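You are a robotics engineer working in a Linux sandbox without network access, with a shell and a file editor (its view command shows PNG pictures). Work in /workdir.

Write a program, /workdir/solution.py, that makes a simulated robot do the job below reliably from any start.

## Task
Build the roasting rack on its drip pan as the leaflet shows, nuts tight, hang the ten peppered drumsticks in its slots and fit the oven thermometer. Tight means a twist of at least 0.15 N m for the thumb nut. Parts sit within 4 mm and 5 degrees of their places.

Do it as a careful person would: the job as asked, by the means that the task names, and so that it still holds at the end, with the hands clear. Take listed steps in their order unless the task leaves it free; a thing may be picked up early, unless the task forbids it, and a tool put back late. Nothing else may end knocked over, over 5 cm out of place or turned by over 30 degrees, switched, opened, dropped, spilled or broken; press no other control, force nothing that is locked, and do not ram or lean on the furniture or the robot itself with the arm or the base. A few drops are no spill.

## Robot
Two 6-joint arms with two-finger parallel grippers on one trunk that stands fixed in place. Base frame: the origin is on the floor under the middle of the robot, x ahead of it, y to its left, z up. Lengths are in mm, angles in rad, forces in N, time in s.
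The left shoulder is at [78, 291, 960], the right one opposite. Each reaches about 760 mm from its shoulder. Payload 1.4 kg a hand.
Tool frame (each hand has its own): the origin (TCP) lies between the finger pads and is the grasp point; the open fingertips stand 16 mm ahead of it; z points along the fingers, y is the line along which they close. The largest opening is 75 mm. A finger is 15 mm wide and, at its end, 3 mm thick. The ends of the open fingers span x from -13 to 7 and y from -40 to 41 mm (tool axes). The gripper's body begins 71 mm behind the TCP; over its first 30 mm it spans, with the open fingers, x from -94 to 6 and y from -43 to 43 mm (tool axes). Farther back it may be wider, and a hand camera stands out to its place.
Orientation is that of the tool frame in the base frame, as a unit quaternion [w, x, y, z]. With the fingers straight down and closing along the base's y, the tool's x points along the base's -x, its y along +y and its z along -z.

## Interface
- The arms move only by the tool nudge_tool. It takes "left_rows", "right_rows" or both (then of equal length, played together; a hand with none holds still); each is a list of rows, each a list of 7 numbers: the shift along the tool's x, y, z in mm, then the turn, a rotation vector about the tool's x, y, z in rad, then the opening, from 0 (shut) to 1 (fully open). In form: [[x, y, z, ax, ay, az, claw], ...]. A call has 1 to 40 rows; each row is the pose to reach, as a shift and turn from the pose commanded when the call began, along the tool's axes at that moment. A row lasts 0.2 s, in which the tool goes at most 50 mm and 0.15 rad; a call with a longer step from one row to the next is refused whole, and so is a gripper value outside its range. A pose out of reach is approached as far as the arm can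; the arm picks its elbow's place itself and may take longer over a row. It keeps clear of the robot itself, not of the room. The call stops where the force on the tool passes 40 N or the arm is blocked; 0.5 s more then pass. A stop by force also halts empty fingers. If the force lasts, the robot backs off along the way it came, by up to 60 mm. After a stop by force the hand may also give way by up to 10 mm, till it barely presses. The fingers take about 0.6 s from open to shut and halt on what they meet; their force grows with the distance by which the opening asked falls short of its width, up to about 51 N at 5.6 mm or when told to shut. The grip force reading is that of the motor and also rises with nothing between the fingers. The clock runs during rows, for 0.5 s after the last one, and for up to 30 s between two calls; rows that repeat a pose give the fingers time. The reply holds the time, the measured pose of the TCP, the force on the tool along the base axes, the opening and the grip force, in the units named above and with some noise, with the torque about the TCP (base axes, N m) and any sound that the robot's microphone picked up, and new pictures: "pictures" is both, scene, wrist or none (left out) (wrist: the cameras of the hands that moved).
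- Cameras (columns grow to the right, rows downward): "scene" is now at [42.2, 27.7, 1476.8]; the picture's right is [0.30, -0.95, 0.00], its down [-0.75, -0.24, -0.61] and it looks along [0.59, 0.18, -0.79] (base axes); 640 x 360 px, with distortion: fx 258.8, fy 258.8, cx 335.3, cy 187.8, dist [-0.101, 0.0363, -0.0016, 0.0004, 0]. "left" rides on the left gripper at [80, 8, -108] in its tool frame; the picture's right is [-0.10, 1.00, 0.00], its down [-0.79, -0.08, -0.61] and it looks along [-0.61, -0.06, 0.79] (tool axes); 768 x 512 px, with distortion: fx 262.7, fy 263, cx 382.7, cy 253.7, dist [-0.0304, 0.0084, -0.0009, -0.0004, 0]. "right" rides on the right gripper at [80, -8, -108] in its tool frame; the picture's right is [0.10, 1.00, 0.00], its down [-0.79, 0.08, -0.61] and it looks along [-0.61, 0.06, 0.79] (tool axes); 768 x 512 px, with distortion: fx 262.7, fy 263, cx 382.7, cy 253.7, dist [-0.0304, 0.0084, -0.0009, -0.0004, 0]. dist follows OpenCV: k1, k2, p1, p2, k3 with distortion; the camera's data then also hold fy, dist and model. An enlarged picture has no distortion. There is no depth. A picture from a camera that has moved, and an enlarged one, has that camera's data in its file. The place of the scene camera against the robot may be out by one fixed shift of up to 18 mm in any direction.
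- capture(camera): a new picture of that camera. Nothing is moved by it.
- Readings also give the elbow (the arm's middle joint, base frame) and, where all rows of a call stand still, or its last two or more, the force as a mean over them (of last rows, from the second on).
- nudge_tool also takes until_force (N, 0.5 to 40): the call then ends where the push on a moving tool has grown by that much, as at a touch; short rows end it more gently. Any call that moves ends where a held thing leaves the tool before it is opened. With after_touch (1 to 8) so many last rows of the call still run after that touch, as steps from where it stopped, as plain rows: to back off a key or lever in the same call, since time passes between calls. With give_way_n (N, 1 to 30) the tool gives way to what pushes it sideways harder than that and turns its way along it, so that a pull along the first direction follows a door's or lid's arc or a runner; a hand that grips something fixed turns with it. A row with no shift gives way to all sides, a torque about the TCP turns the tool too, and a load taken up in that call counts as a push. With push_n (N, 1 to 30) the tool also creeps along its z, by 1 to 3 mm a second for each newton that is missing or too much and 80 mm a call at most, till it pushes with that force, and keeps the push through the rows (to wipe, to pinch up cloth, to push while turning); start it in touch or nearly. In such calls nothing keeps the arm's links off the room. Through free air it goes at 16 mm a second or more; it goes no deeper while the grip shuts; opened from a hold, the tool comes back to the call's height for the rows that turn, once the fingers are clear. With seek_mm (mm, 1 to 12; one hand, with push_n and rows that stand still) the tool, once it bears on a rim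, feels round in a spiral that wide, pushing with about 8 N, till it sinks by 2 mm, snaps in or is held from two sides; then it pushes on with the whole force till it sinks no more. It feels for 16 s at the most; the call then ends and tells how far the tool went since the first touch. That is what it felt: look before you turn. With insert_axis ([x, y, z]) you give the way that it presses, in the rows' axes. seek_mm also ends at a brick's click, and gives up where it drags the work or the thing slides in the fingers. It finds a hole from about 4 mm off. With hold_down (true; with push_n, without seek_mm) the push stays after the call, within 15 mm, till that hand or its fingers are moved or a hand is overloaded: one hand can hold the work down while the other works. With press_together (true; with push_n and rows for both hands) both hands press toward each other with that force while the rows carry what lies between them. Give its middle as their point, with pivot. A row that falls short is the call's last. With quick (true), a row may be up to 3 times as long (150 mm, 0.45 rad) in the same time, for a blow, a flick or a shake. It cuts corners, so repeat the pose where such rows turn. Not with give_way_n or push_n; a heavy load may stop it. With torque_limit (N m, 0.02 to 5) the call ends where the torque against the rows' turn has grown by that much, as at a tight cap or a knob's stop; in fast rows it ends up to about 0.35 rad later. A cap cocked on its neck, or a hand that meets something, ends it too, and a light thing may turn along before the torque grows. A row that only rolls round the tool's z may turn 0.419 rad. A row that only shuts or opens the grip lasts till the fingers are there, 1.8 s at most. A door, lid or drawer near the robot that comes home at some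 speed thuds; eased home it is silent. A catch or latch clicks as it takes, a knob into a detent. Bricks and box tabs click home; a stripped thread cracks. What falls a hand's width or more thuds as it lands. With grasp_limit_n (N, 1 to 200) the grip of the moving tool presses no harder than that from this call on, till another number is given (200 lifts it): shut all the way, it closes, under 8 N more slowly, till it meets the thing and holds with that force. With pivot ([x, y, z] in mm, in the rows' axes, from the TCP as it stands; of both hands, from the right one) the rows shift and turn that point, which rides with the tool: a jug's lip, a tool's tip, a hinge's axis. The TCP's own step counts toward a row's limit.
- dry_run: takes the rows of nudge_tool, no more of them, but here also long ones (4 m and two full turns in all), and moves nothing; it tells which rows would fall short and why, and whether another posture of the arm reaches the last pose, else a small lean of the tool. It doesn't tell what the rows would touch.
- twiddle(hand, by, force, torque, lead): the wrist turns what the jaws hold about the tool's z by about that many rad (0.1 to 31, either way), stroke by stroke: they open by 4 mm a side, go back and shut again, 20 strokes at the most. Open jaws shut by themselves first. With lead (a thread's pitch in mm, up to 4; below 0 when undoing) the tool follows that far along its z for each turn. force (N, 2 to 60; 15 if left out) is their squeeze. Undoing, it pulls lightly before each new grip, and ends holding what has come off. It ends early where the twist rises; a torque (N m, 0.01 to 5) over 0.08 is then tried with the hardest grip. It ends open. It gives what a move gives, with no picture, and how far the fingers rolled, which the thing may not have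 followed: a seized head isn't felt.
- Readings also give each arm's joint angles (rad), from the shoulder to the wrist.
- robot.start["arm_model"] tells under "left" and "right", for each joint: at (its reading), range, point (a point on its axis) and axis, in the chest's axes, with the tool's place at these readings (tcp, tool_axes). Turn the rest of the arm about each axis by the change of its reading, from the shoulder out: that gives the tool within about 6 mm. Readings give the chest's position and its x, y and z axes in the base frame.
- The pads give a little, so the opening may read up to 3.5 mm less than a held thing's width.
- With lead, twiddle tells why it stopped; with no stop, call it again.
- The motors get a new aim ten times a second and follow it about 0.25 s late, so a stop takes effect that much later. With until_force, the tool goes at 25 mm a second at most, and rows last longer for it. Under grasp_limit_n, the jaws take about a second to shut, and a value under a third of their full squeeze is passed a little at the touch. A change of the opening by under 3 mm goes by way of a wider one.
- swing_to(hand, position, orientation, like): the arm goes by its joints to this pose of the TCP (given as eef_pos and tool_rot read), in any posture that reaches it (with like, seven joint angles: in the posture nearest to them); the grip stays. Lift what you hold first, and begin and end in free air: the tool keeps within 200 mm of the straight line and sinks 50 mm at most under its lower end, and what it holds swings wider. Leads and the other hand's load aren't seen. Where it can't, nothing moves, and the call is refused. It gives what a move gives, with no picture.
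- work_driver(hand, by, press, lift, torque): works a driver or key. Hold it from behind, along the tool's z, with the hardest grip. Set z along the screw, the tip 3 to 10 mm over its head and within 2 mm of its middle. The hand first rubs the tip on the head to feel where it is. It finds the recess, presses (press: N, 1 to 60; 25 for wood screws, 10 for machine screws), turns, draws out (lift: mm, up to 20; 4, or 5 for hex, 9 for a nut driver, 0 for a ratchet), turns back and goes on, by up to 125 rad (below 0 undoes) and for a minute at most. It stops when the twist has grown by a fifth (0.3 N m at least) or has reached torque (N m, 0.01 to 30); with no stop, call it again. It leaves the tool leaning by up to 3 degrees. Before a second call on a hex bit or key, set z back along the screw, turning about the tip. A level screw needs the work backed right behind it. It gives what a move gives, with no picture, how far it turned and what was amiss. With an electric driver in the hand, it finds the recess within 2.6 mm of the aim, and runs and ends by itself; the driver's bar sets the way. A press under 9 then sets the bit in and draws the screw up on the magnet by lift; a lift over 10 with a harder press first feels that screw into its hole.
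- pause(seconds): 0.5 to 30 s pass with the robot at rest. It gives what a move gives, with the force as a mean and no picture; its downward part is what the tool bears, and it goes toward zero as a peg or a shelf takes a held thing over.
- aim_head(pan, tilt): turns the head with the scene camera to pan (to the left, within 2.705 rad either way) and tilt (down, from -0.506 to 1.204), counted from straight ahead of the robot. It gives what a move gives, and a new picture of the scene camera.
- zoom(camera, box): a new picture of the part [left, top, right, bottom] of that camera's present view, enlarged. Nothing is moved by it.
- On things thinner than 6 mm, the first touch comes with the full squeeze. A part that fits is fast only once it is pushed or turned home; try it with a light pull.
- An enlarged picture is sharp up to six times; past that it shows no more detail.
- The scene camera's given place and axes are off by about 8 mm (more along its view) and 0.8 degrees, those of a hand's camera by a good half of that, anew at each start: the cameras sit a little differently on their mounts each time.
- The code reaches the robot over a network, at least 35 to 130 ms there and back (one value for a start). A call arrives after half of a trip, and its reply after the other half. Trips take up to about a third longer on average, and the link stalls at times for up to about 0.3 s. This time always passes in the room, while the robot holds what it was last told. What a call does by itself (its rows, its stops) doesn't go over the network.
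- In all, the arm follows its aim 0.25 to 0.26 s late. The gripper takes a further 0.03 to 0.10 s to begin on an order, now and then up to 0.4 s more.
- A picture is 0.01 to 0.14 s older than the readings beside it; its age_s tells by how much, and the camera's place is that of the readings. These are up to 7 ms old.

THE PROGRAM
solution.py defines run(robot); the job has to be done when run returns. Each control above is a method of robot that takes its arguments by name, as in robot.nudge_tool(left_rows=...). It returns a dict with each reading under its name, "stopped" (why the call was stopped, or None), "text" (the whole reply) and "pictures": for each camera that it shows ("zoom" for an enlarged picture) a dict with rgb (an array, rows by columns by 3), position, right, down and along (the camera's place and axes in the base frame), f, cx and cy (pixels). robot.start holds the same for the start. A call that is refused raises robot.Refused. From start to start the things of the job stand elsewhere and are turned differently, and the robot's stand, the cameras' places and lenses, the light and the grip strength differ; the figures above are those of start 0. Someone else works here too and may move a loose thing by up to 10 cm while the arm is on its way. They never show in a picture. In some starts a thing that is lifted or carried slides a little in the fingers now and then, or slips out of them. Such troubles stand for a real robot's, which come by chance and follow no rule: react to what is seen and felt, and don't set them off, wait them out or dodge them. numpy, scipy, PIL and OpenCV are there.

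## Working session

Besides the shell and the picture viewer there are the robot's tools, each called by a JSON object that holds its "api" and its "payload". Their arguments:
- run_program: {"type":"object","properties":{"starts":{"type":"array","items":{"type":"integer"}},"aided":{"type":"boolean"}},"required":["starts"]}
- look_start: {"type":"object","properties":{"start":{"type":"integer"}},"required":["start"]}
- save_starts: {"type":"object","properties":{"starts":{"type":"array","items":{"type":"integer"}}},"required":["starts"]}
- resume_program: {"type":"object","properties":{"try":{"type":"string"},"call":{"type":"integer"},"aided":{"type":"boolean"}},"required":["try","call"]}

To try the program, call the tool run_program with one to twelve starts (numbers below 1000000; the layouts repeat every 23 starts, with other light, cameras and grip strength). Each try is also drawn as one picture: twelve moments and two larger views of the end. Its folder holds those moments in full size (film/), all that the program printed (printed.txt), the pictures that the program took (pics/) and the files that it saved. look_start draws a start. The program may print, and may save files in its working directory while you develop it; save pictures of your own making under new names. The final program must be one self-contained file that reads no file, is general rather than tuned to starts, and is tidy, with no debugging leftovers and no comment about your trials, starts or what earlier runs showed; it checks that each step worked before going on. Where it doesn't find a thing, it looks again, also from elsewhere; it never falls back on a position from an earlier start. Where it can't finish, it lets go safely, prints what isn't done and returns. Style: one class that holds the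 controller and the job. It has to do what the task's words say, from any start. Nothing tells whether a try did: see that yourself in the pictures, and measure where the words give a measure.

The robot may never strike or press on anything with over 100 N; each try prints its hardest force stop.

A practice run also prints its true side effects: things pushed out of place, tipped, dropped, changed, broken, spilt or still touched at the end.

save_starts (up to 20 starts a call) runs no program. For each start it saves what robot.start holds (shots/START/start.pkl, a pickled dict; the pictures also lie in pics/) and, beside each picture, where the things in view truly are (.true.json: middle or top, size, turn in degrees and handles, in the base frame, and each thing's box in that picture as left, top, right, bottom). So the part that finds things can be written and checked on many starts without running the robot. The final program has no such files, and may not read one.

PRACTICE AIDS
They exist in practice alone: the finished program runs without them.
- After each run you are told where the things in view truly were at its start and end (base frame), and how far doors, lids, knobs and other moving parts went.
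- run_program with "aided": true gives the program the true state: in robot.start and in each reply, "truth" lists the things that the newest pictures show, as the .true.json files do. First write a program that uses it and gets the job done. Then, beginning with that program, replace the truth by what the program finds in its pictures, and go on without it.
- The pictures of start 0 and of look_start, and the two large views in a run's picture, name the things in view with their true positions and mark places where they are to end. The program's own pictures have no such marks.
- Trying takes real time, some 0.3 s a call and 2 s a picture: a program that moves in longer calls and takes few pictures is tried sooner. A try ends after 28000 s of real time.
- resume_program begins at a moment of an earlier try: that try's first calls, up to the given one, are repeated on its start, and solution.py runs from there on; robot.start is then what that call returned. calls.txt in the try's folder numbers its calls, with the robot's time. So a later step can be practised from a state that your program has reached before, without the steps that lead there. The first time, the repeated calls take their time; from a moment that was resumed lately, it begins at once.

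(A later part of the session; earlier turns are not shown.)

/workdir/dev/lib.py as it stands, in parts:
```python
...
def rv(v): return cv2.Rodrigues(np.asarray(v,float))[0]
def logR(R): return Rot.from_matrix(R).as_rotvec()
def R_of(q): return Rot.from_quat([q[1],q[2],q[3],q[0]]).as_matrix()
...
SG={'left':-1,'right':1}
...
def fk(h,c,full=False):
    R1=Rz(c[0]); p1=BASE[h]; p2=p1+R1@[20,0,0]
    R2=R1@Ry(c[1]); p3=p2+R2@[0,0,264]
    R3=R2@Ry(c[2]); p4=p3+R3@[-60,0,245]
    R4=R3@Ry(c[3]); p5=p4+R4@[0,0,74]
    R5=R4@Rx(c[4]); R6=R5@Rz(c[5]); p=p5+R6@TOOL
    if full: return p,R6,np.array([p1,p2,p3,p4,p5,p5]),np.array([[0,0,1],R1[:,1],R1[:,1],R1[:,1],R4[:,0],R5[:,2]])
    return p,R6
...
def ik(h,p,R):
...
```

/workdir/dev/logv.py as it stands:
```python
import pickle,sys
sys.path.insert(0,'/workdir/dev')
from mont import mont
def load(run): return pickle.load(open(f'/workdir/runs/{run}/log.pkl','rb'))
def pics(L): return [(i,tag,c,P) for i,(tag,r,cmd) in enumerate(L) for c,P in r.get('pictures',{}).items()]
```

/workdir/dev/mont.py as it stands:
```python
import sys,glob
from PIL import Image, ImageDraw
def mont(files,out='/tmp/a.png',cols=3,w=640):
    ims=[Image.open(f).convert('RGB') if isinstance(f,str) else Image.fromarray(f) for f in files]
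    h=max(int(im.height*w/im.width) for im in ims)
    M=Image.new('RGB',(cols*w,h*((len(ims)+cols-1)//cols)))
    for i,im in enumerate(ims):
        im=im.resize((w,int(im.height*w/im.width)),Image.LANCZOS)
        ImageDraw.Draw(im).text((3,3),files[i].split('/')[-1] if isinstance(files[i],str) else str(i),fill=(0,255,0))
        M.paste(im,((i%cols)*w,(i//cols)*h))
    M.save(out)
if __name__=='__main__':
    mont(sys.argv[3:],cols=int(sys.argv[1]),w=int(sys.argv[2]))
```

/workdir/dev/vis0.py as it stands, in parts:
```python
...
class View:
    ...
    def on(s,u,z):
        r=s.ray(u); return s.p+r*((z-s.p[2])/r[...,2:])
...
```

View /tmp/a.png

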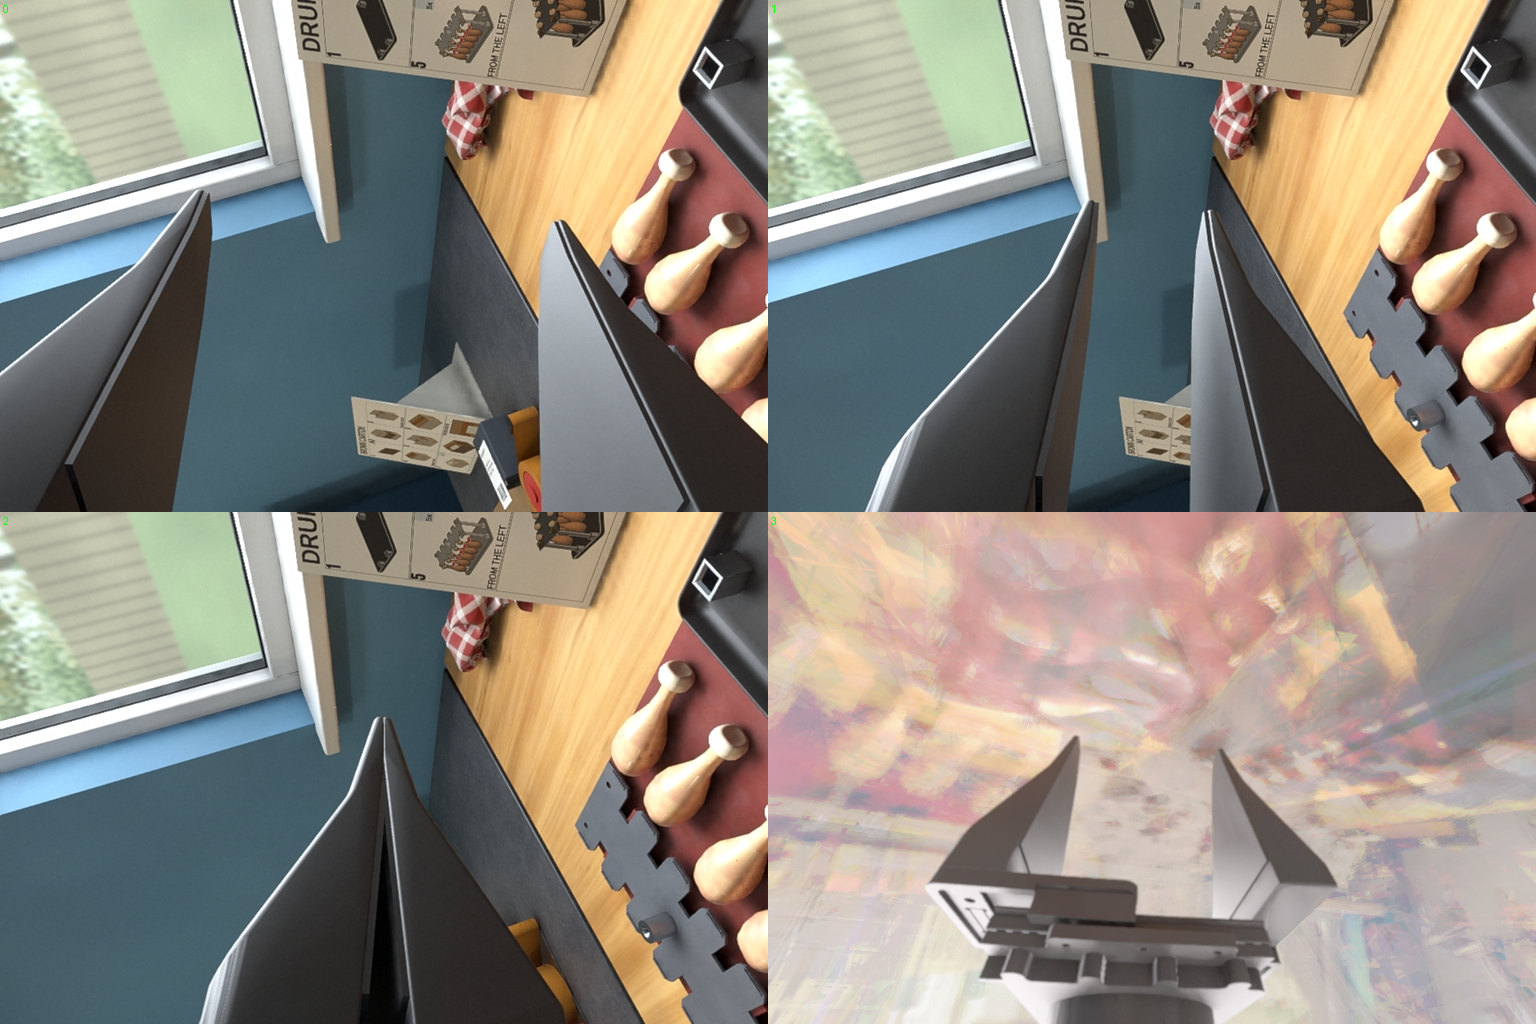

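```bash
cd /workdir/dev; ls ../runs/006_start1/film; python -c "
import json,pickle,numpy as np
from lib import *
for s in range(20):
    T=json.load(open(f'/workdir/shots/{s}/pics/000_scene.true.json'))
    T=T if isinstance(T,list) else T.get('things',T)
    S=pickle.load(open(f'/workdir/shots/{s}/start.pkl','rb'))
    if s==0: print(T[:2], set(t['name'] for t in T))
    print(s,S['left_eef_pos'],S['right_eef_pos'],S['head pan, tilt'],S['chest position'],S['chest axes'][0])
"
```

```text
00_0s.png
01_19s.png
02_30s.png
03_46s.png
04_64s.png
05_75s.png
06_92s.png
07_104s.png
08_126s.png
09_148s.png
10_166s.png
11_182s.png
[{'name': 'rack leg', 'centre': [405.0, -205.0, 833.0], 'size': [12.0, 12.0, 166.0], 'yaw': -90.0, 'tilt': 0, 'foot_top_z': [750.0, 916.0], 'box': [444, 233, 466, 260]}, {'name': 'rack leg', 'centre': [405.0, -270.0, 833.0], 'size': [12.0, 12.0, 166.0], 'yaw': -90.0, 'tilt': 0, 'foot_top_z': [750.0, 916.0], 'box': [465, 240, 493, 266]}] {'oven thermometer', 'chicken drumstick', 'slotted plate', 'rack leg'}
0 [287.0, 171.1, 1030.1] [280.5, -431.5, 966.0] [0.304, 0.909] [0.1, 0.1, 960.0] [1.0, 0.0004, 0.0]
1 [322.0, 92.0, 968.9] [256.9, -469.0, 966.5] [0.099, 1.065] [0.1, -0.0, 959.9] [1.0, 0.0, 0.0]
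2 [349.6, 192.9, 968.6] [278.1, -438.6, 1007.0] [0.19, 1.065] [-0.1, -0.0, 959.9] [1.0, 0.0004, 0.0]
3 [320.3, 92.6, 969.2] [247.3, -477.9, 966.5] [0.012, 1.079] [0.0, -0.1, 959.8] [1.0, 0.0, 0.0]
4 [255.7, 92.5, 1007.5] [266.3, -455.5, 1016.7] [0.204, 1.077] [0.0, -0.1, 960.1] [1.0, 0.0, 0.0]
5 [336.6, 203.5, 968.4] [279.5, -434.1, 964.9] [0.016, 1.03] [0.0, 0.1, 960.1] [1.0, 0.0, 0.0]
6 [313.7, 113.3, 968.8] [302.8, -141.5, 967.8] [0.166, 1.112] [0.2, -0.0, 960.1] [1.0, 0.0, 0.0]
7 [314.4, 239.7, 1005.4] [284.6, -424.9, 965.7] [0.374, 1.147] [0.1, -0.1, 960.1] [1.0, 0.0004, 0.0]
8 [305.6, 134.2, 995.3] [249.0, -475.7, 1020.6] [-0.017, 1.03] [0.0, -0.0, 959.9] [1.0, 0.0, 0.0]
9 [266.9, 68.1, 968.0] [246.1, -481.0, 1002.8] [-0.028, 1.004] [0.0, -0.1, 960.2] [1.0, 0.0, 0.0]
10 [271.1, 47.1, 992.0] [227.7, -500.6, 966.2] [0.068, 0.991] [-0.1, -0.0, 960.0] [1.0, 0.0, 0.0]
11 [266.0, 57.6, 968.5] [321.6, -228.6, 967.9] [0.044, 1.059] [0.0, -0.0, 960.1] [1.0, 0.0, 0.0]
12 [270.7, 8.9, 994.4] [213.1, -513.0, 966.3] [0.045, 0.986] [-0.0, -0.0, 960.2] [1.0, 0.0, 0.0]
13 [251.2, 102.9, 1016.0] [257.9, -468.9, 965.5] [-0.045, 1.025] [0.0, -0.0, 960.1] [1.0, 0.0004, 0.0]
14 [314.0, 111.2, 968.5] [341.0, -198.0, 968.3] [-0.122, 1.119] [0.2, -0.1, 960.1] [1.0, 0.0, 0.0]
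15 [295.8, 408.3, 964.1] [217.7, -509.8, 966.6] [-0.255, 0.915] [0.1, -0.1, 960.2] [1.0, 0.0, 0.0]
16 [266.2, 55.5, 1005.0] [239.8, -490.1, 1004.3] [-0.122, 1.037] [0.2, -0.1, 960.0] [1.0, 0.0, 0.0]
17 [316.6, 102.3, 968.8] [253.5, -470.1, 966.6] [0.017, 1.025] [-0.1, 0.1, 960.0] [1.0, 0.0, 0.0]
18 [303.0, 139.2, 968.6] [270.0, -453.3, 965.8] [0.136, 0.977] [0.1, -0.2, 960.0] [1.0, 0.0, 0.0]
19 [323.7, 92.6, 968.1] [327.8, -219.4, 967.8] [0.005, 1.049] [0.1, -0.0, 960.0] [1.0, 0.0, 0.0]
```

```bash
cd /workdir/dev; python -c "
from mont import *
import glob
f=sorted(glob.glob('/workdir/runs/006_start1/film/*')); mont(f[-2:],'/tmp/a.png',2,800)"
```

```text
(no output)
```

View /tmp/a.png

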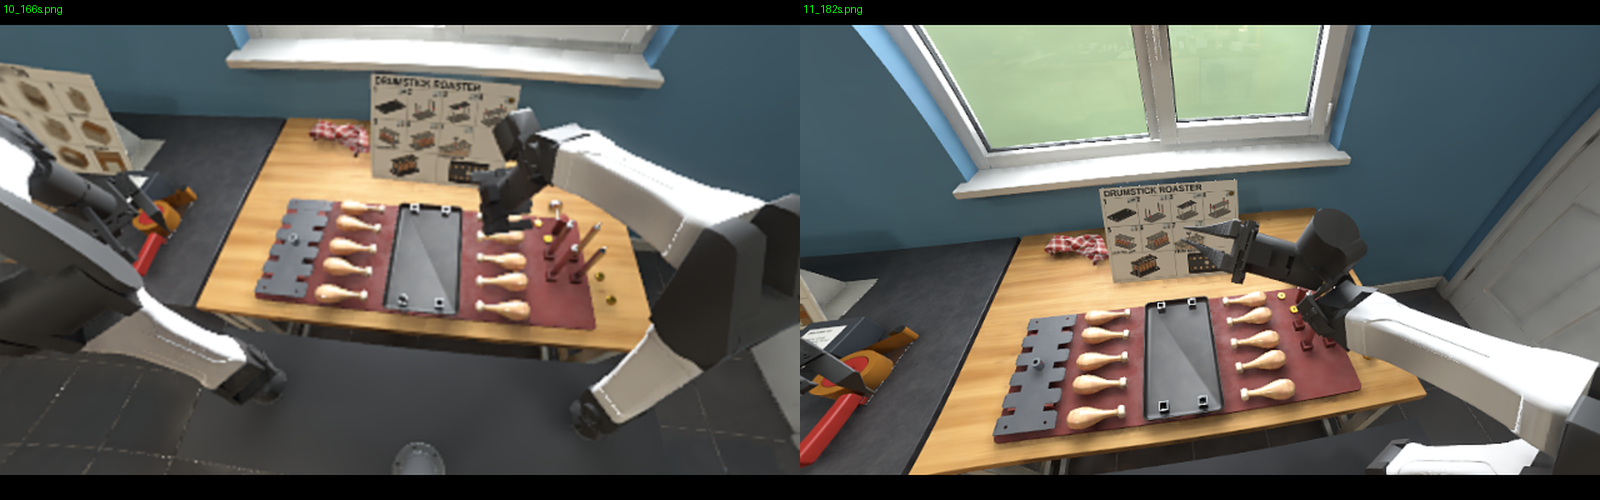

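```bash
cd /workdir/dev; ls -la /tmp/cal.pkl; cat > t8.py <<'E'
from lib import *
from logv import *
from scipy.optimize import least_squares
out=pickle.load(open('/tmp/cal.pkl','rb'))
def grav(h,q):
    p,R,P,A=fk(h,q,True)
    ms=[(1.47,(P[1]+P[2])/2,1),(0.98,(P[2]+P[3])/2,2),(0.47,(P[3]+P[4])/2,3),(0.4,P[4]+R[:,2]*20,4),(0.5,P[4]+R@[5,0,85],5)]
    return np.array([sum(np.cross((c-P[j])/1000,[0,0,-9.81*m])@A[j] for m,c,k in ms if k>=j) for j in range(6)])
for s,rows in out.items():
  L=load(f'006_start{s}'); cm=[L[i][2] for i,tag,c,Pc in pics(L) if tag.startswith('cap')]
  for r,c in zip(rows,cm): r['cmd']=c[r['h']]
  del L
  for h in SG:
    R_=[r for r in rows if r['h']==h and r['n']>70 and r['frac']>0.55 and ik(h,*r['cmd']) is not None]
    G=[grav(h,r['q']) for r in R_]; Lw=[np.linalg.cholesky(np.linalg.inv(np.linalg.inv(r['H']+1e-6*np.eye(6))+np.diag([.2,.2,.2,.05,.05,.05])**2)).T for r in R_]
    mp=np.mean([r['R'].T@(r['cp0']-r['p']) for r in R_],0); mR=Rot.from_matrix([r['R'].T@r['A0'] for r in R_]).mean().as_matrix()
    Q=[ik(h,r['cp0']-r['A0']@mR.T@mp,r['A0']@mR.T) for r in R_]
    Ee=[ik(h,*r['cmd'])-q for r,q in zip(R_,Q)]
    for mode in (0,1,2,3):
        def err(x):
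            E=[]
            for r,g,q,e in zip(R_,G,Q,Ee):
                d=x[:6]+x[12:18]*g
                if mode in(1,3): d=d+x[21:27]*np.tanh(e/0.003)
                if mode in(2,3): d=d+x[27:33]*np.tanh(g/0.1)
                p,R=fk(h,q+d*D); p=p+x[18:21]
                E.append(np.r_[p+R@(mp+x[6:9])-r['cp'],logR(R@rv(x[9:12]*D)@mR@r['A'].T)/D])
            return np.array(E)
        f=lambda x:np.r_[np.concatenate([l@e for l,e in zip(Lw,err(x))]),x/np.r_[[3]*6,[4]*3,[.6]*3,[1]*6,[10]*3,[.3]*12]*0.5]
        r=least_squares(f,np.zeros(33),loss='soft_l1'); x=r.x; E=err(x)
        print(s,h[0],mode,'cost %.0f'%r.cost,np.median(np.abs(E),0),'k',x[13:18],*(['sh',x[18:21].round(1),'dq',x[:6].round(1),x[6:12].round(1)] if mode==3 else []),*(['e',x[21:27]] if mode==1 else []),*(['g',x[29:33]] if mode==2 else []))
E
python t8.py
```

```text
-rw-r--r-- 1 agent agent 362101 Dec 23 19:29 /tmp/cal.pkl
0 l 0 cost 251 [0.81 0.79 0.45 0.2  0.12 0.13] k [ 0.08 -0.06  0.69  1.26  0.72]
0 l 1 cost 185 [0.84 0.81 0.69 0.18 0.13 0.09] k [ 0.11 -0.13  0.67  1.5  -0.31] e [-0.14 -0.08 -0.02 -0.07 -0.07 -0.11]
0 l 2 cost 242 [0.85 0.75 0.48 0.21 0.11 0.14] k [ 0.07 -0.11  0.31  0.41  0.23] g [0.01 0.16 0.03 0.22]
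0 l 3 cost 179 [0.74 0.84 0.71 0.19 0.12 0.09] k [ 0.11 -0.18  0.37  0.43 -0.28] sh [-7.2 -2.4 -6. ] dq [-0.1 -1.6  0.8 -1.5 -0.5  1.2] [ 1.2  3.9 -1.3 -0.4  0.2 -0.1]
0 r 0 cost 266 [1.36 0.59 0.51 0.09 0.1  0.18] k [ 0.09 -0.25  0.54  1.43  8.03]
0 r 1 cost 185 [0.93 0.75 0.47 0.08 0.12 0.1 ] k [ 0.07 -0.39  0.74 -0.07  7.65] e [-0.19  0.03 -0.04  0.03 -0.18 -0.  ]
0 r 2 cost 261 [1.34 0.61 0.56 0.08 0.09 0.16] k [ 0.08 -0.25  0.5  -0.3   0.64] g [0.02 0.19 0.23 1.34]
0 r 3 cost 181 [1.01 0.75 0.46 0.08 0.13 0.1 ] k [ 0.07 -0.39  0.69 -0.08  0.63] sh [ 4.4  4.7 -5.5] dq [ 0.2 -0.9  2.1  0.9  0.6 -2.5] [ 2.3  2.3  0.3  0.5  0.2 -0.2]
1 l 0 cost 229 [0.51 0.61 0.63 0.1  0.09 0.16] k [ 0.06 -0.04  0.93  1.61  3.7 ]
1 l 1 cost 194 [0.39 0.39 0.4  0.1  0.08 0.13] k [ 0.08 -0.08  1.16  1.36  2.85] e [-0.11 -0.1  -0.03 -0.01 -0.1  -0.08]
1 l 2 cost 224 [0.45 0.64 0.64 0.09 0.08 0.14] k [ 0.06 -0.02  0.9   0.66  0.68] g [0.01 0.01 0.16 2.  ]
1 l 3 cost 187 [0.4  0.47 0.32 0.11 0.06 0.11] k [0.08 0.1  0.42 1.4  0.68] sh [6.2 2.6 2. ] dq [ 0.1 -0.6 -0.1  0.9  0.9 -2.1] [ 8.5  1.6 -2.1 -0.  -0.6 -0.1]
1 r 0 cost 180 [0.98 0.81 0.37 0.09 0.13 0.15] k [ 0.04 -0.07  0.59  0.42  0.28]
1 r 1 cost 159 [0.84 0.71 0.39 0.08 0.09 0.11] k [ 0.05 -0.21  0.59  0.3  -1.  ] e [-0.11 -0.05 -0.01  0.   -0.07 -0.07]
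1 r 2 cost 177 [0.9  0.77 0.48 0.08 0.16 0.13] k [ 0.05 -0.08  0.42  1.27  0.11] g [ 0.    0.16 -0.12  0.1 ]
1 r 3 cost 155 [0.84 0.67 0.39 0.07 0.1  0.11] k [ 0.06 -0.27  0.36  0.71 -0.36] sh [-10.3   1.6  -2. ] dq [-0.7 -0.5  1.1 -1.4 -0.9  1.5] [ 1.6 -0.4  2.8  0.3 -0.6  0.1]
2 l 0 cost 226 [0.32 0.53 0.34 0.1  0.13 0.1 ] k [ 0.05  0.04  0.62 -0.75 -1.16]
2 l 1 cost 170 [0.29 0.44 0.41 0.1  0.09 0.06] k [ 0.05 -0.04  0.66 -0.41 -4.35] e [-0.16 -0.07 -0.01 -0.04 -0.07 -0.08]
2 l 2 cost 207 [0.28 0.45 0.32 0.11 0.09 0.1 ] k [ 0.05 -0.05  0.17 -5.06 -0.32] g [ 0.    0.25  0.56 -0.32]
2 l 3 cost 155 [0.27 0.42 0.36 0.09 0.07 0.06] k [ 0.05 -0.09  0.23 -3.47 -0.54] sh [16.6 -0.1 -6. ] dq [-0.5 -0.7  0.3  4.3 -1.5 -0.3] [ 1.6 -1.4 -3.7  0.7 -0.   0.1]
2 r 0 cost 201 [0.93 0.49 1.12 0.08 0.12 0.12] k [0.06 0.19 0.72 0.96 0.71]
2 r 1 cost 144 [1.   0.49 0.67 0.05 0.12 0.09] k [ 0.1   0.1   0.29  0.43 -0.25] e [-0.14 -0.17 -0.06 -0.04 -0.11 -0.09]
2 r 2 cost 201 [0.94 0.5  1.11 0.08 0.12 0.12] k [0.06 0.2  0.72 0.24 0.29] g [-0.01 -0.04  0.1   0.29]
2 r 3 cost 143 [1.01 0.47 0.66 0.05 0.12 0.08] k [ 0.1   0.13  0.33  1.07 -0.09] sh [ 7.8  4.  -5.1] dq [-0.4 -0.9 -0.3  2.8  0.  -2.8] [ 4.1 -2.3  3.   0.  -0.8 -0. ]
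3 l 0 cost 263 [0.29 0.47 0.3  0.09 0.07 0.14] k [ 0.07 -0.1   0.82  0.48  8.01]
3 l 1 cost 196 [0.18 0.42 0.25 0.11 0.05 0.05] k [ 0.07 -0.02  0.73  0.14  6.56] e [-0.19 -0.06 -0.07 -0.05 -0.09 -0.09]
3 l 2 cost 251 [0.3  0.47 0.28 0.07 0.06 0.14] k [ 0.06 -0.11  0.49  3.5   0.63] g [ 0.01  0.13 -0.4   1.24]
3 l 3 cost 181 [0.2  0.36 0.25 0.09 0.06 0.05] k [ 0.06 -0.06  0.34  3.42  0.58] sh [ 1.5 -2.7 -2.9] dq [-0.3 -0.7  0.4  0.2 -1.2  1.8] [ 1.  -2.5 -0.5  0.1 -0.6  0.2]
3 r 0 cost 332 [1.3  0.8  0.61 0.13 0.27 0.15] k [ 0.09 -0.22  0.89  1.83  2.05]
3 r 1 cost 291 [1.59 0.65 0.52 0.13 0.26 0.13] k [ 0.11 -0.1   0.75  0.78  5.94] e [-0.1  -0.05  0.01 -0.02 -0.15  0.  ]
3 r 2 cost 329 [1.27 0.78 0.52 0.12 0.26 0.15] k [ 0.09 -0.24  1.01  3.6   0.61] g [ 0.02 -0.05 -0.24  1.06]
3 r 3 cost 286 [1.45 0.68 0.54 0.12 0.27 0.12] k [ 0.11 -0.12  0.86  0.23  0.66] sh [1.2 3.4 0.8] dq [-0.  -0.8  1.1 -0.6  0.4 -3. ] [-0.  -0.1  2.7  0.  -0.1 -0.1]
```

```bash
cd /workdir/dev; python -c "
from vis0 import *
L=load('005_start1'); ims=[]
for i,tag,c,P in pics(L):
    if i in (42,44,46,48):
        v=View(P); st=L[i-1][1]; p=np.array(st['right_eef_pos']); R=R_of(st['right_tool_rot'])
        print(i,R.T@(v.p-p)); ims.append((255*(v.im/255.)**0.7).astype(np.uint8))
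mont(ims,'/tmp/a.png',2,800)
import json
S=pickle.load(open('/workdir/shots/0/start.pkl','rb')); v=View(S['pictures']['scene'])
for z in (850,893): print(v.on([[130,268],[520,352]],z))
"
```

```text
42 [  48.54  225.34 -523.85]
44 [-267.2   221.39 -418.47]
46 [ 161.59  302.14 -421.21]
48 [-265.17 -224.78 -413.57]
[[ 115.41  582.87  850.  ]
 [ 213.58 -316.19  850.  ]]
[[ 110.39  544.78  893.  ]
 [ 201.82 -292.6   893.  ]]
```

View /tmp/a.png

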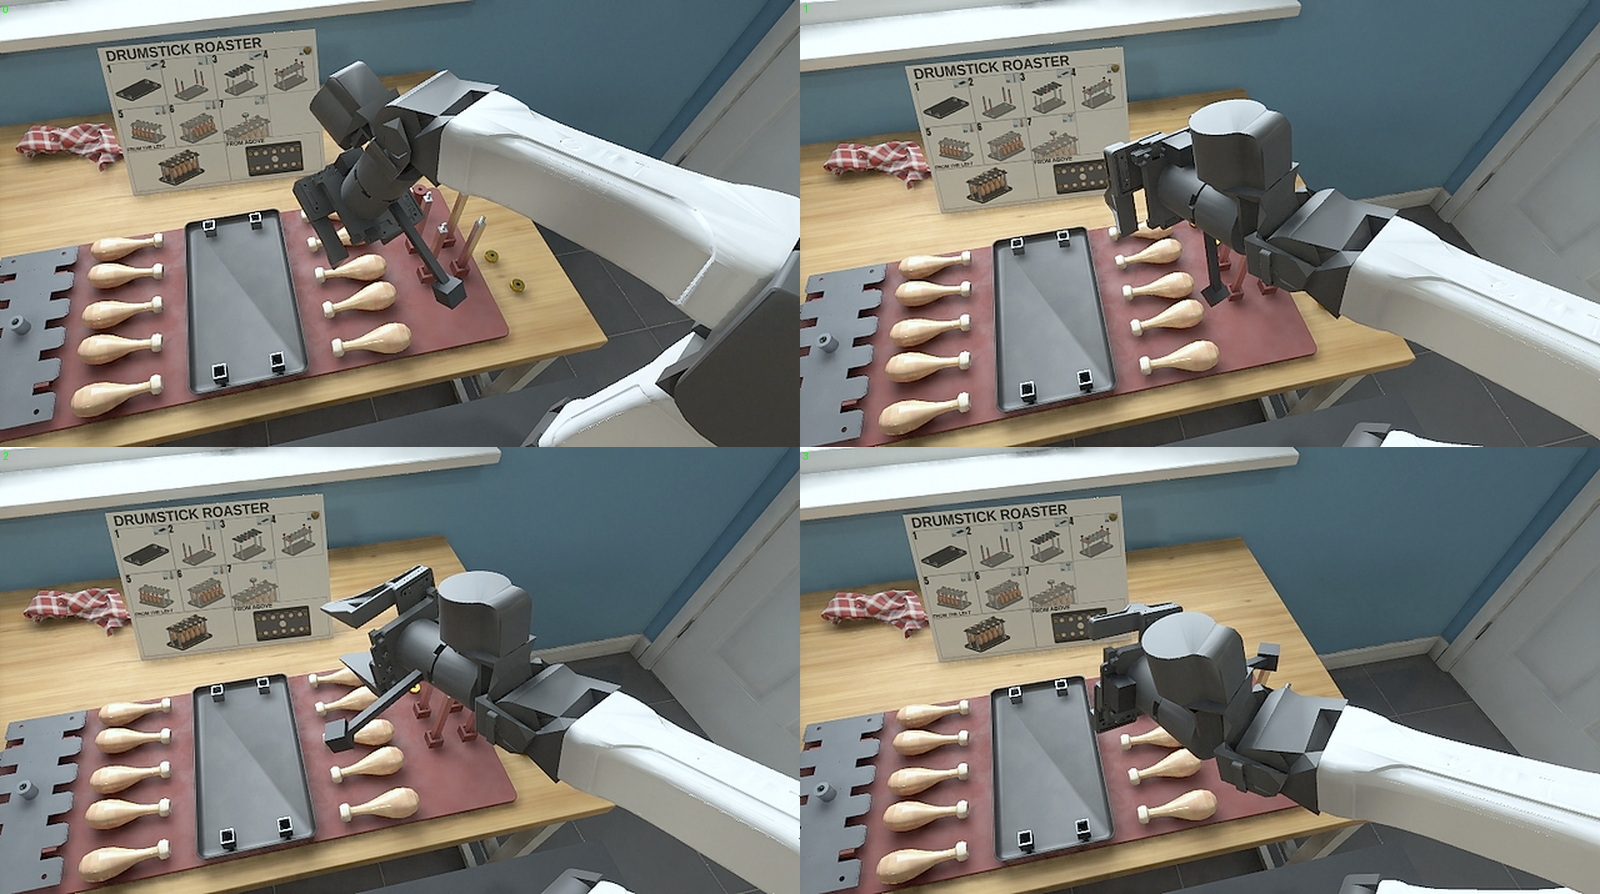

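```bash
mkdir -p /workdir/src; cd /workdir/src; cat > a_geo.py <<'E'
"""Builds the drumstick roaster: legs, plate, thumb nuts, drumsticks and thermometer.

All places are kept in the site frame: its origin lies on the floor under the middle of the drip
pan, x runs along the pan away from the robot and z points up. Lengths are in mm, angles in rad.
Every hand picture is matched to the edges of the kit, which keeps a model of each arm's errors
up to date; moves are planned through that model against boxes that stand for the things around.
"""
from types import SimpleNamespace as Record

import cv2
import numpy as np
from scipy.spatial.transform import Rotation

DEG = np.pi / 180
UP = np.array([0., 0., 1.])
HANDS = ("left", "right")

# The arm: six joints, mirrored so that both arms share one set of equations.
MIRROR = {"left": -1, "right": 1}
SHOULDER = {"left": np.array([60., 300., 960.]), "right": np.array([60., -300., 960.])}
JOINT_AXES = (2, 1, 1, 1, 0, 2)
JOINT_OFFSETS = np.array([[0, 0, 0], [20, 0, 0], [0, 0, 264], [-60, 0, 245], [0, 0, 74], [0, 0, 0.]])
TOOL_OFFSET = np.array([44, 0, 166.3])
FOREARM, FOREARM_BEND = np.hypot(60, 245), np.arctan2(60, 245)
JOINT_LOW = np.array([-2.583, -1.535, FOREARM_BEND + 0.2, -1.535, -1.535, -2.059])
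JOINT_HIGH = np.array([2.583, 2.059, 3.054, 1.535, 1.535, 2.059])
LINK_MASSES = ((1, 1.47, (0, 0, 132)), (2, 0.98, (-30, 0, 122)), (3, 0.47, (0, 0, 37)),
               (4, 0.4, (0, 0, 20)), (5, 0.5, (5, 0, 85)))
FULL_OPENING = 75.0

# The arm's errors, as (usual value, spread). Per joint, in degrees: offset, sag per N m, slack
# that gravity takes up, slack behind the motor, and a part that changes from pose to pose.
# Then the shift of the shoulder, and the shift and turn of the camera on its mount.
ERROR_PRIOR = np.hstack([
    np.array([[0, -0.7, 0.7, 0.7, 0, 0], [1.0, 0.8, 0.8, 2.5, 1.5, 2.5]]) * DEG,
    np.array([[0, 0.07, -0.05, 0.5, 1, 0], [0, 0.02, 0.15, 0.3, 1.5, 0]]) * DEG,
    np.array([[0, 0, 0, 0.12, 0.15, 0.6], [0, 0, 0, 0.1, 0.25, 0.5]]) * DEG,
    np.array([[-0.14, -0.07, -0.03, -0.03, -0.1, -0.07], [0.04, 0.04, 0.03, 0.03, 0.04, 0.04]]) * DEG,
    np.array([[0, 0, 0, 0, 0, 0], [0.07, 0.06, 0.08, 0.12, 0.15, 0.2]]) * DEG,
    [[0, 0, 0], [12, 8, 8]],
    [[0, 0, 0], [4, 4, 4]],
    np.array([[0, 0, 0], [0.5, 0.5, 0.5]]) * DEG])
PASSING, SHOULDER_SHIFT, MOUNT = slice(24, 30), slice(30, 33), slice(33, 39)

# The kit.
TABLE_TOP, MAT_TOP, PAN_RIM, SOCKET_TOP = 742.0, 749.5, 768.8, 779.1
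MAT_HALF, PAN_HALF, PLATE_HALF = (170, 440), (166.5, 92.5), (158, 70)
CORNERS = np.array([[143., 45], [143, -45], [-143, 45], [-143, -45]])
LEG_HALF, LEG_LENGTH, STUD_LENGTH = 6.0, 150.0, 16.0
PLATE_THICKNESS, BOSS_RADIUS, BOSS_HEIGHT = 3.0, 12.0, 27.0
SLOTS = np.array([108., 54, 0, -54, -108])


def frame(origin=(0, 0, 0), axes=np.eye(3)):
    """Pose matrices from origins and axes, of which either may be a stack."""
    origin, axes = np.asarray(origin, float), np.asarray(axes, float)
    pose = np.zeros(np.broadcast_shapes(origin.shape[:-1], axes.shape[:-2]) + (4, 4))
    pose[..., :3, :3], pose[..., :3, 3], pose[..., 3, 3] = axes, origin, 1
    return pose


def inverse(pose):
    return np.linalg.inv(pose)


def placed(pose, points):
    return np.asarray(points, float) @ np.swapaxes(pose[..., :3, :3], -1, -2) + pose[..., None, :3, 3]


def turn(vector):
    return Rotation.from_rotvec(np.array(vector, float)).as_matrix()


def turn_of(axes):
    return Rotation.from_matrix(axes).as_rotvec()


def spin(axis, angle):
    """Turns about the x, y or z axis."""
    i, j = (axis + 1) % 3, (axis + 2) % 3
    axes = np.zeros(np.shape(angle) + (3, 3))
    axes[..., axis, axis] = 1
    axes[..., i, i] = axes[..., j, j] = np.cos(angle)
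    axes[..., j, i], axes[..., i, j] = np.sin(angle), -np.sin(angle)
    return axes


def shifted(pose, shift):
    return frame(pose[..., :3, 3] + shift, pose[..., :3, :3])


def nudged(pose, change):
    """The pose shifted, and turned about its own origin, along the outer axes."""
    return frame(pose[:3, 3] + change[:3], turn(change[3:6]) @ pose[:3, :3])


def difference(goal, pose):
    return np.r_[goal[:3, 3] - pose[:3, 3], turn_of(goal[:3, :3] @ pose[:3, :3].T)]


def between(start, goal, count):
    change = difference(goal, start)
    return np.array([nudged(start, change * k / count) for k in range(1, count + 1)])


def pointing(heading, lean):
    """Tool axes with level jaws: the fingers point down, leant forward along the heading."""
    return spin(2, heading) @ spin(1, np.pi - np.asarray(lean))


def grid(*values):
    return [column.ravel() for column in np.meshgrid(*values, indexing="ij")]


def link_frames(joints):
    """The frames of the six links and the tool, from the shoulder."""
    frames, pose = [], np.eye(4)
    for k in range(6):
        pose = pose @ frame(JOINT_OFFSETS[k], spin(JOINT_AXES[k], joints[..., k]))
        frames.append(pose)
    return frames + [pose @ frame(TOOL_OFFSET)]


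def joints_for(tool):
    """The joint angles for tool poses given from the shoulder; NaN where out of reach."""
    wrist = tool[..., :3, 3] - tool[..., :3, :3] @ TOOL_OFFSET
    swing = np.arctan2(wrist[..., 1], wrist[..., 0])
    axes = spin(2, -swing) @ tool[..., :3, :3]
    pitch = (np.arctan2(axes[..., 0, 2], axes[..., 2, 2]) + np.pi / 4) % (2 * np.pi) - np.pi / 4
    out = np.hypot(wrist[..., 0], wrist[..., 1]) - 20 - 74 * np.sin(pitch)
    height = wrist[..., 2] - 74 * np.cos(pitch)
    cosine = (out ** 2 + height ** 2 - 264 ** 2 - FOREARM ** 2) / (2 * 264 * FOREARM)
    bend = np.arccos(np.where(np.abs(cosine) <= 1, cosine, np.nan))
    upper = np.arctan2(out, height) - np.arctan2(FOREARM * np.sin(bend), 264 + FOREARM * cosine)
    elbow = bend + FOREARM_BEND
    return np.stack([swing, upper, elbow, pitch - upper - elbow, -np.arcsin(np.clip(axes[..., 1, 2], -1, 1)),
                     np.arctan2(axes[..., 1, 0], axes[..., 1, 1])], -1)


def joint_margin(joints):
    return np.nan_to_num(np.minimum(joints - JOINT_LOW, JOINT_HIGH - joints).min(-1), nan=-1)


def gravity_torques(joints, load):
    frames = link_frames(joints)
    torques = np.zeros(joints.shape)
    for link, mass, centre in LINK_MASSES + ((6, load, (0, 0, 0)),):
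        centre = placed(frames[link], [centre])[..., 0, :]
        for k in range(min(link, 5) + 1):
            moment = np.cross(centre - frames[k][..., :3, 3], -9.81e-3 * mass * UP)
            torques[..., k] += (moment * frames[k][..., :3, JOINT_AXES[k]]).sum(-1)
    return torques


def friction_play(torques):
    """How far each joint trails its command while it moves."""
    return np.array([3, 4.5, 6, 8, 8, 7]) * 1e-3 + np.abs(torques) * np.array([0, 0.9, 0.9, 1.5, 0, 0]) * 1e-3


def balls_along(start, end, radius, count):
    return np.c_[np.linspace(start, end, count), np.full(count, radius)]


def gripper_balls(hand, opening):
    """Balls (x, y, z, radius) that fill the hand, in the tool frame."""
    balls = []
    for z, thickness, back, count in ((14, 3.4, -5, 3), (8, 4, -10, 3), (2, 5, -16, 4), (-5, 7, -22, 4),
                                      (-13, 9, -29, 4), (-22, 13, -37, 4), (-33, 18, -50, 4), (-52, 32, -92, 4)):
        radius = thickness / 2
        for y in (-opening / 2 - radius, opening / 2 + radius):
            balls.append(balls_along((6 - radius, y, z), (back + radius, y, z), radius, count))
    balls += [balls_along((-80, y, -84), (-8, y, -84), 17, 4) for y in (-30, 0, 30)]
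    balls += [balls_along((-44, 0, -112), (-44, 0, -166), 32, 3), balls_along((-4, 0, -120), (64, 0, -120), 9, 6),
              [[85, -8 * MIRROR[hand], -116, 17]]]
    return np.vstack(balls)


ARM_BALLS = ((2, balls_along((-55, 0, 30), (-60, 0, 245), 42, 5)),
             (3, np.array([[0, 0, 37, 38], [-58, 0, 74, 40], [-20, 0, 74, 36]])))


def box(pose, half, radius=0.0):
    """An obstacle: a box of these half sizes, swollen by a radius."""
    return inverse(pose), np.array(half, float), radius


def block(low, high):
    low, high = np.array(low, float), np.array(high, float)
    return box(frame((low + high) / 2), (high - low) / 2)


def rod(pose, start, end, radius):
    """An obstacle along the z axis of a pose."""
    return box(pose @ frame((0, 0, (start + end) / 2)), (0, 0, abs(end - start) / 2), radius)


def distances(points, boxes):
    """From each point to the nearest box."""
    nearest = np.full(points.shape[:-1], 1e3)
    flat = points.reshape(-1, 3)
    for into, half, radius in boxes:
        excess = np.abs(flat @ into[:3, :3].T + into[:3, 3]) - half
        outside = np.maximum(excess, 0)
        inside = np.minimum(np.maximum(np.maximum(excess[:, 0], excess[:, 1]), excess[:, 2]), 0)
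        gap = np.sqrt(np.einsum("ij,ij->i", outside, outside)) + inside - radius
        nearest = np.minimum(nearest, gap.reshape(nearest.shape))
    return nearest


def in_sight(eye, points, boxes):
    """Which points no box hides from the eye."""
    seen = np.ones(len(points), bool)
    for into, half, radius in boxes:
        start = placed(into, [eye])
        span = placed(into, points) - start + 1e-9
        reach = half + radius
        first, second = (-reach - start) / span, (reach - start) / span
        enter, leave = np.minimum(first, second).max(1), np.maximum(first, second).min(1)
        seen &= ~((enter < leave) & (leave > 0) & (enter < 1 - 4 / np.linalg.norm(span, axis=1)))
    return seen

E
cat > b_vis.py <<'E'

# Edges are arrays of rows (x, y, z, and the edge's direction there).

def line_edges(start, end, count):
    start, end = np.array(start, float), np.array(end, float)
    along = (np.arange(count)[:, None] + 0.5) / count
    return np.hstack([start + (end - start) * along, np.tile((end - start) / np.linalg.norm(end - start), (count, 1))])


def polygon_edges(corners, z, step):
    corners = np.c_[corners, np.full(len(corners), z)]
    return np.vstack([line_edges(a, b, max(1, round(np.linalg.norm(b - a) / step)))
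                      for a, b in zip(corners, np.roll(corners, -1, 0))])


def arc_edges(centre, radius, angles):
    outward = np.c_[np.cos(angles), np.sin(angles), np.zeros(len(angles))]
    return np.hstack([centre + radius * outward, np.cross(UP, outward)])


def ring_edges(centre, radius, count):
    return arc_edges(centre, radius, np.arange(count) * 2 * np.pi / count)


def rectangle_edges(centre, half, step, rounding=0):
    """The anticlockwise outline of a level rectangle."""
    edges = []
    for k in range(4):
        a, b = half if k % 2 == 0 else half[::-1]
        side = [line_edges((a, rounding - b, 0), (a, b - rounding, 0), max(2, round(2 * (b - rounding) / step)))]
        if rounding:
            side.append(arc_edges((a - rounding, b - rounding, 0), rounding, np.array([15, 45, 75]) * DEG))
        edges.append(edges_at(frame(centre, spin(2, k * np.pi / 2)), np.vstack(side)))
    return np.vstack(edges)


def edges_at(pose, edges):
    return np.concatenate([placed(pose, edges[:, :3]), edges[:, 3:] @ np.swapaxes(pose[..., :3, :3], -1, -2)], -1)


def faces(eye, edges):
    """For an anticlockwise level outline: where the wall under it faces the eye."""
    return ((eye - edges[:, :3]) * np.cross(edges[:, 3:], UP)).sum(1) > 0


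def plate_outline(step):
    """The plate's top face, with its middle at the origin."""
    side = [(-158, -70)]
    for x in SLOTS[::-1]:
        side += [(x - 13.5, -70), (x - 9, -62), (x - 9, -34), (x + 9, -34), (x + 9, -62), (x + 13.5, -70)]
    side = np.array(side + [(158, -70)])
    return polygon_edges(np.vstack([side, -side]), 0, step)


def camera_pose(picture):
    axes = np.array([picture["right"], picture["down"], picture["along"]], float).T
    return frame(picture["position"], Rotation.from_matrix(axes).as_matrix())


def make_view(picture, pose):
    """An undistorted picture with its camera."""
    image, focal = np.ascontiguousarray(picture["rgb"]), picture["f"]
    centre = np.array([picture["cx"], picture["cy"]], float)
    if picture.get("dist") is not None:
        ideal = np.array([[focal, 0, centre[0]], [0, focal, centre[1]], [0, 0, 1]])
        lens = ideal.copy()
        lens[1, 1] = picture.get("fy", focal)
        image = cv2.undistort(image, lens, np.array(picture["dist"], float), None, ideal)
    return Record(image=image, soft=cv2.GaussianBlur(image.astype(np.float32), (0, 0), 0.8), focal=focal,
                  centre=centre, pose=pose, scale=max(1, focal / 263) ** 0.7, mask=None)


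def project(view, points):
    local = (points - view.pose[:3, 3]) @ view.pose[:3, :3]
    return view.centre + view.focal * local[..., :2] / np.maximum(local[..., 2:], 1e-3)


def rays(view, pixels):
    flat = (np.asarray(pixels, float) - view.centre) / view.focal
    return np.concatenate([flat, np.ones(flat.shape[:-1] + (1,))], -1) @ view.pose[:3, :3].T


def on_level(view, pixels, z):
    """Where the rays of these pixels meet the height z."""
    ray = rays(view, pixels)
    return view.pose[:3, 3] + ray * (z - view.pose[2, 3]) / ray[..., 2:]


def sample(image, pixels):
    flat = np.clip(pixels, -9, 9999).reshape(-1, 2).astype(np.float32)
    rows = np.resize(flat, (len(flat) // 1000 + 1, 1000, 2))
    values = cv2.remap(image, rows, None, cv2.INTER_LINEAR, borderMode=cv2.BORDER_REPLICATE)
    return values.reshape((-1,) + image.shape[2:])[:len(flat)].reshape(pixels.shape[:-1] + image.shape[2:])


def in_view(view, pixels, border=3):
    height, width = view.image.shape[:2]
    inside = ((pixels > border) & (pixels < np.array([width, height]) - 1 - border)).all(-1)
    return inside if view.mask is None else inside & (sample(view.mask, pixels) == 0)


def project_edges(view, edges):
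    """The pixels of edges, and unit normals that point to their right as seen in the picture."""
    pixels = project(view, edges[..., :3])
    along = project(view, edges[..., :3] + 0.3 * edges[..., 3:]) - pixels
    along /= np.linalg.norm(along, axis=-1, keepdims=True) + 1e-9
    return pixels, np.stack([-along[..., 1], along[..., 0]], -1)


def match_edges(view, edges, reach):
    """For each edge, the strongest step in colour within reach of it."""
    reach = np.ceil(reach * view.scale)
    pixels, normals = project_edges(view, edges)
    seen = in_view(view, pixels, reach + 2)
    offsets = np.arange(-reach - 1, reach + 1.01, 0.5)
    across = pixels[:, None] + offsets[:, None] * normals[:, None]
    profile = sum(sample(view.soft, across + k * normals[:, None, ::-1] * [1, -1]) for k in (-1.5, 0, 1.5)) / 3
    steps, offsets = np.linalg.norm(profile[:, 2:] - profile[:, :-2], axis=2), offsets[1:-1]
    best = np.clip(np.argmax(steps * np.exp(-0.5 * (offsets / reach) ** 2), 1), 1, len(offsets) - 2)
    before, peak, after = (steps[np.arange(len(best)), best + k] for k in (-1, 0, 1))
    offset = offsets[best] + 0.5 * np.clip(0.5 * (before - after) / np.minimum(before - 2 * peak + after, -1e-6), -1, 1)
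    return pixels + normals * offset[:, None], normals, seen, seen & (peak > 4) & (np.abs(offset) < reach - 0.5)


def fit_edges(views, shape, spread, reaches=(6, 3, 2), start=None):
    """Finds the parameters at which shape(parameters, view) lies on the edges in the views.

    The spread is that of the parameters about zero, as deviations or as a covariance."""
    spread = np.asarray(spread, float)
    covariance = spread if spread.ndim == 2 else np.diag(spread ** 2)
    prior, probes = np.linalg.inv(covariance), np.diag(np.sqrt(np.diag(covariance)) * 1e-3)
    values = np.zeros(len(prior)) if start is None else np.array(start, float)
    for reach in reaches:
        matches = [match_edges(view, shape(values, view), reach) for view in views]

        def misses(at):
            return np.concatenate([((project(view, shape(at, view)[:, :3]) - pixels) * normals).sum(1)[found] / view.scale
                                   for view, (pixels, normals, _, found) in zip(views, matches)])

        miss = misses(values)
        slopes = np.array([(misses(values + probe) - miss) / probe.sum() for probe in probes]).T
        step = np.zeros(len(values))
        for width in np.geomspace(reach / 2, max(0.3, reach / 6), 6):
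            weights = 1 / (1 + ((miss + slopes @ step) / width) ** 2) / (0.1 + len(miss) / 200)
            information = slopes.T @ (slopes * weights[:, None])
            step = -np.linalg.solve(information + prior, slopes.T @ (weights * miss) + prior @ values)
        values = values + step
    hits = int((np.abs(miss + slopes @ step) < 0.7).sum())
    return Record(values=values, covariance=np.linalg.inv(information + prior), hits=hits,
                  share=hits / max(1, sum(match[2].sum() for match in matches)))


def redness(view):
    colour = view.soft + 6
    return (colour[..., 0] - colour[..., 1]) / (colour[..., 0] + colour[..., 1])


def red_border_scores(view, edges, blur):
    """For stacks of edges: how well each stack has the red mat to its left and none to its right."""
    red = cv2.GaussianBlur(np.clip(redness(view), 0.05, 0.28), (0, 0), blur)
    slope = np.dstack(np.gradient(red)[::-1]) * blur
    scores = []
    for part in np.array_split(edges, len(edges) // 2000 + 1):
        pixels, normals = project_edges(view, part)
        scores.append((np.clip(-(sample(slope, pixels) * normals).sum(-1), -0.015, 0.036) * in_view(view, pixels)).sum(-1))
    return np.concatenate(scores)

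E
```

```text
(no output)
```

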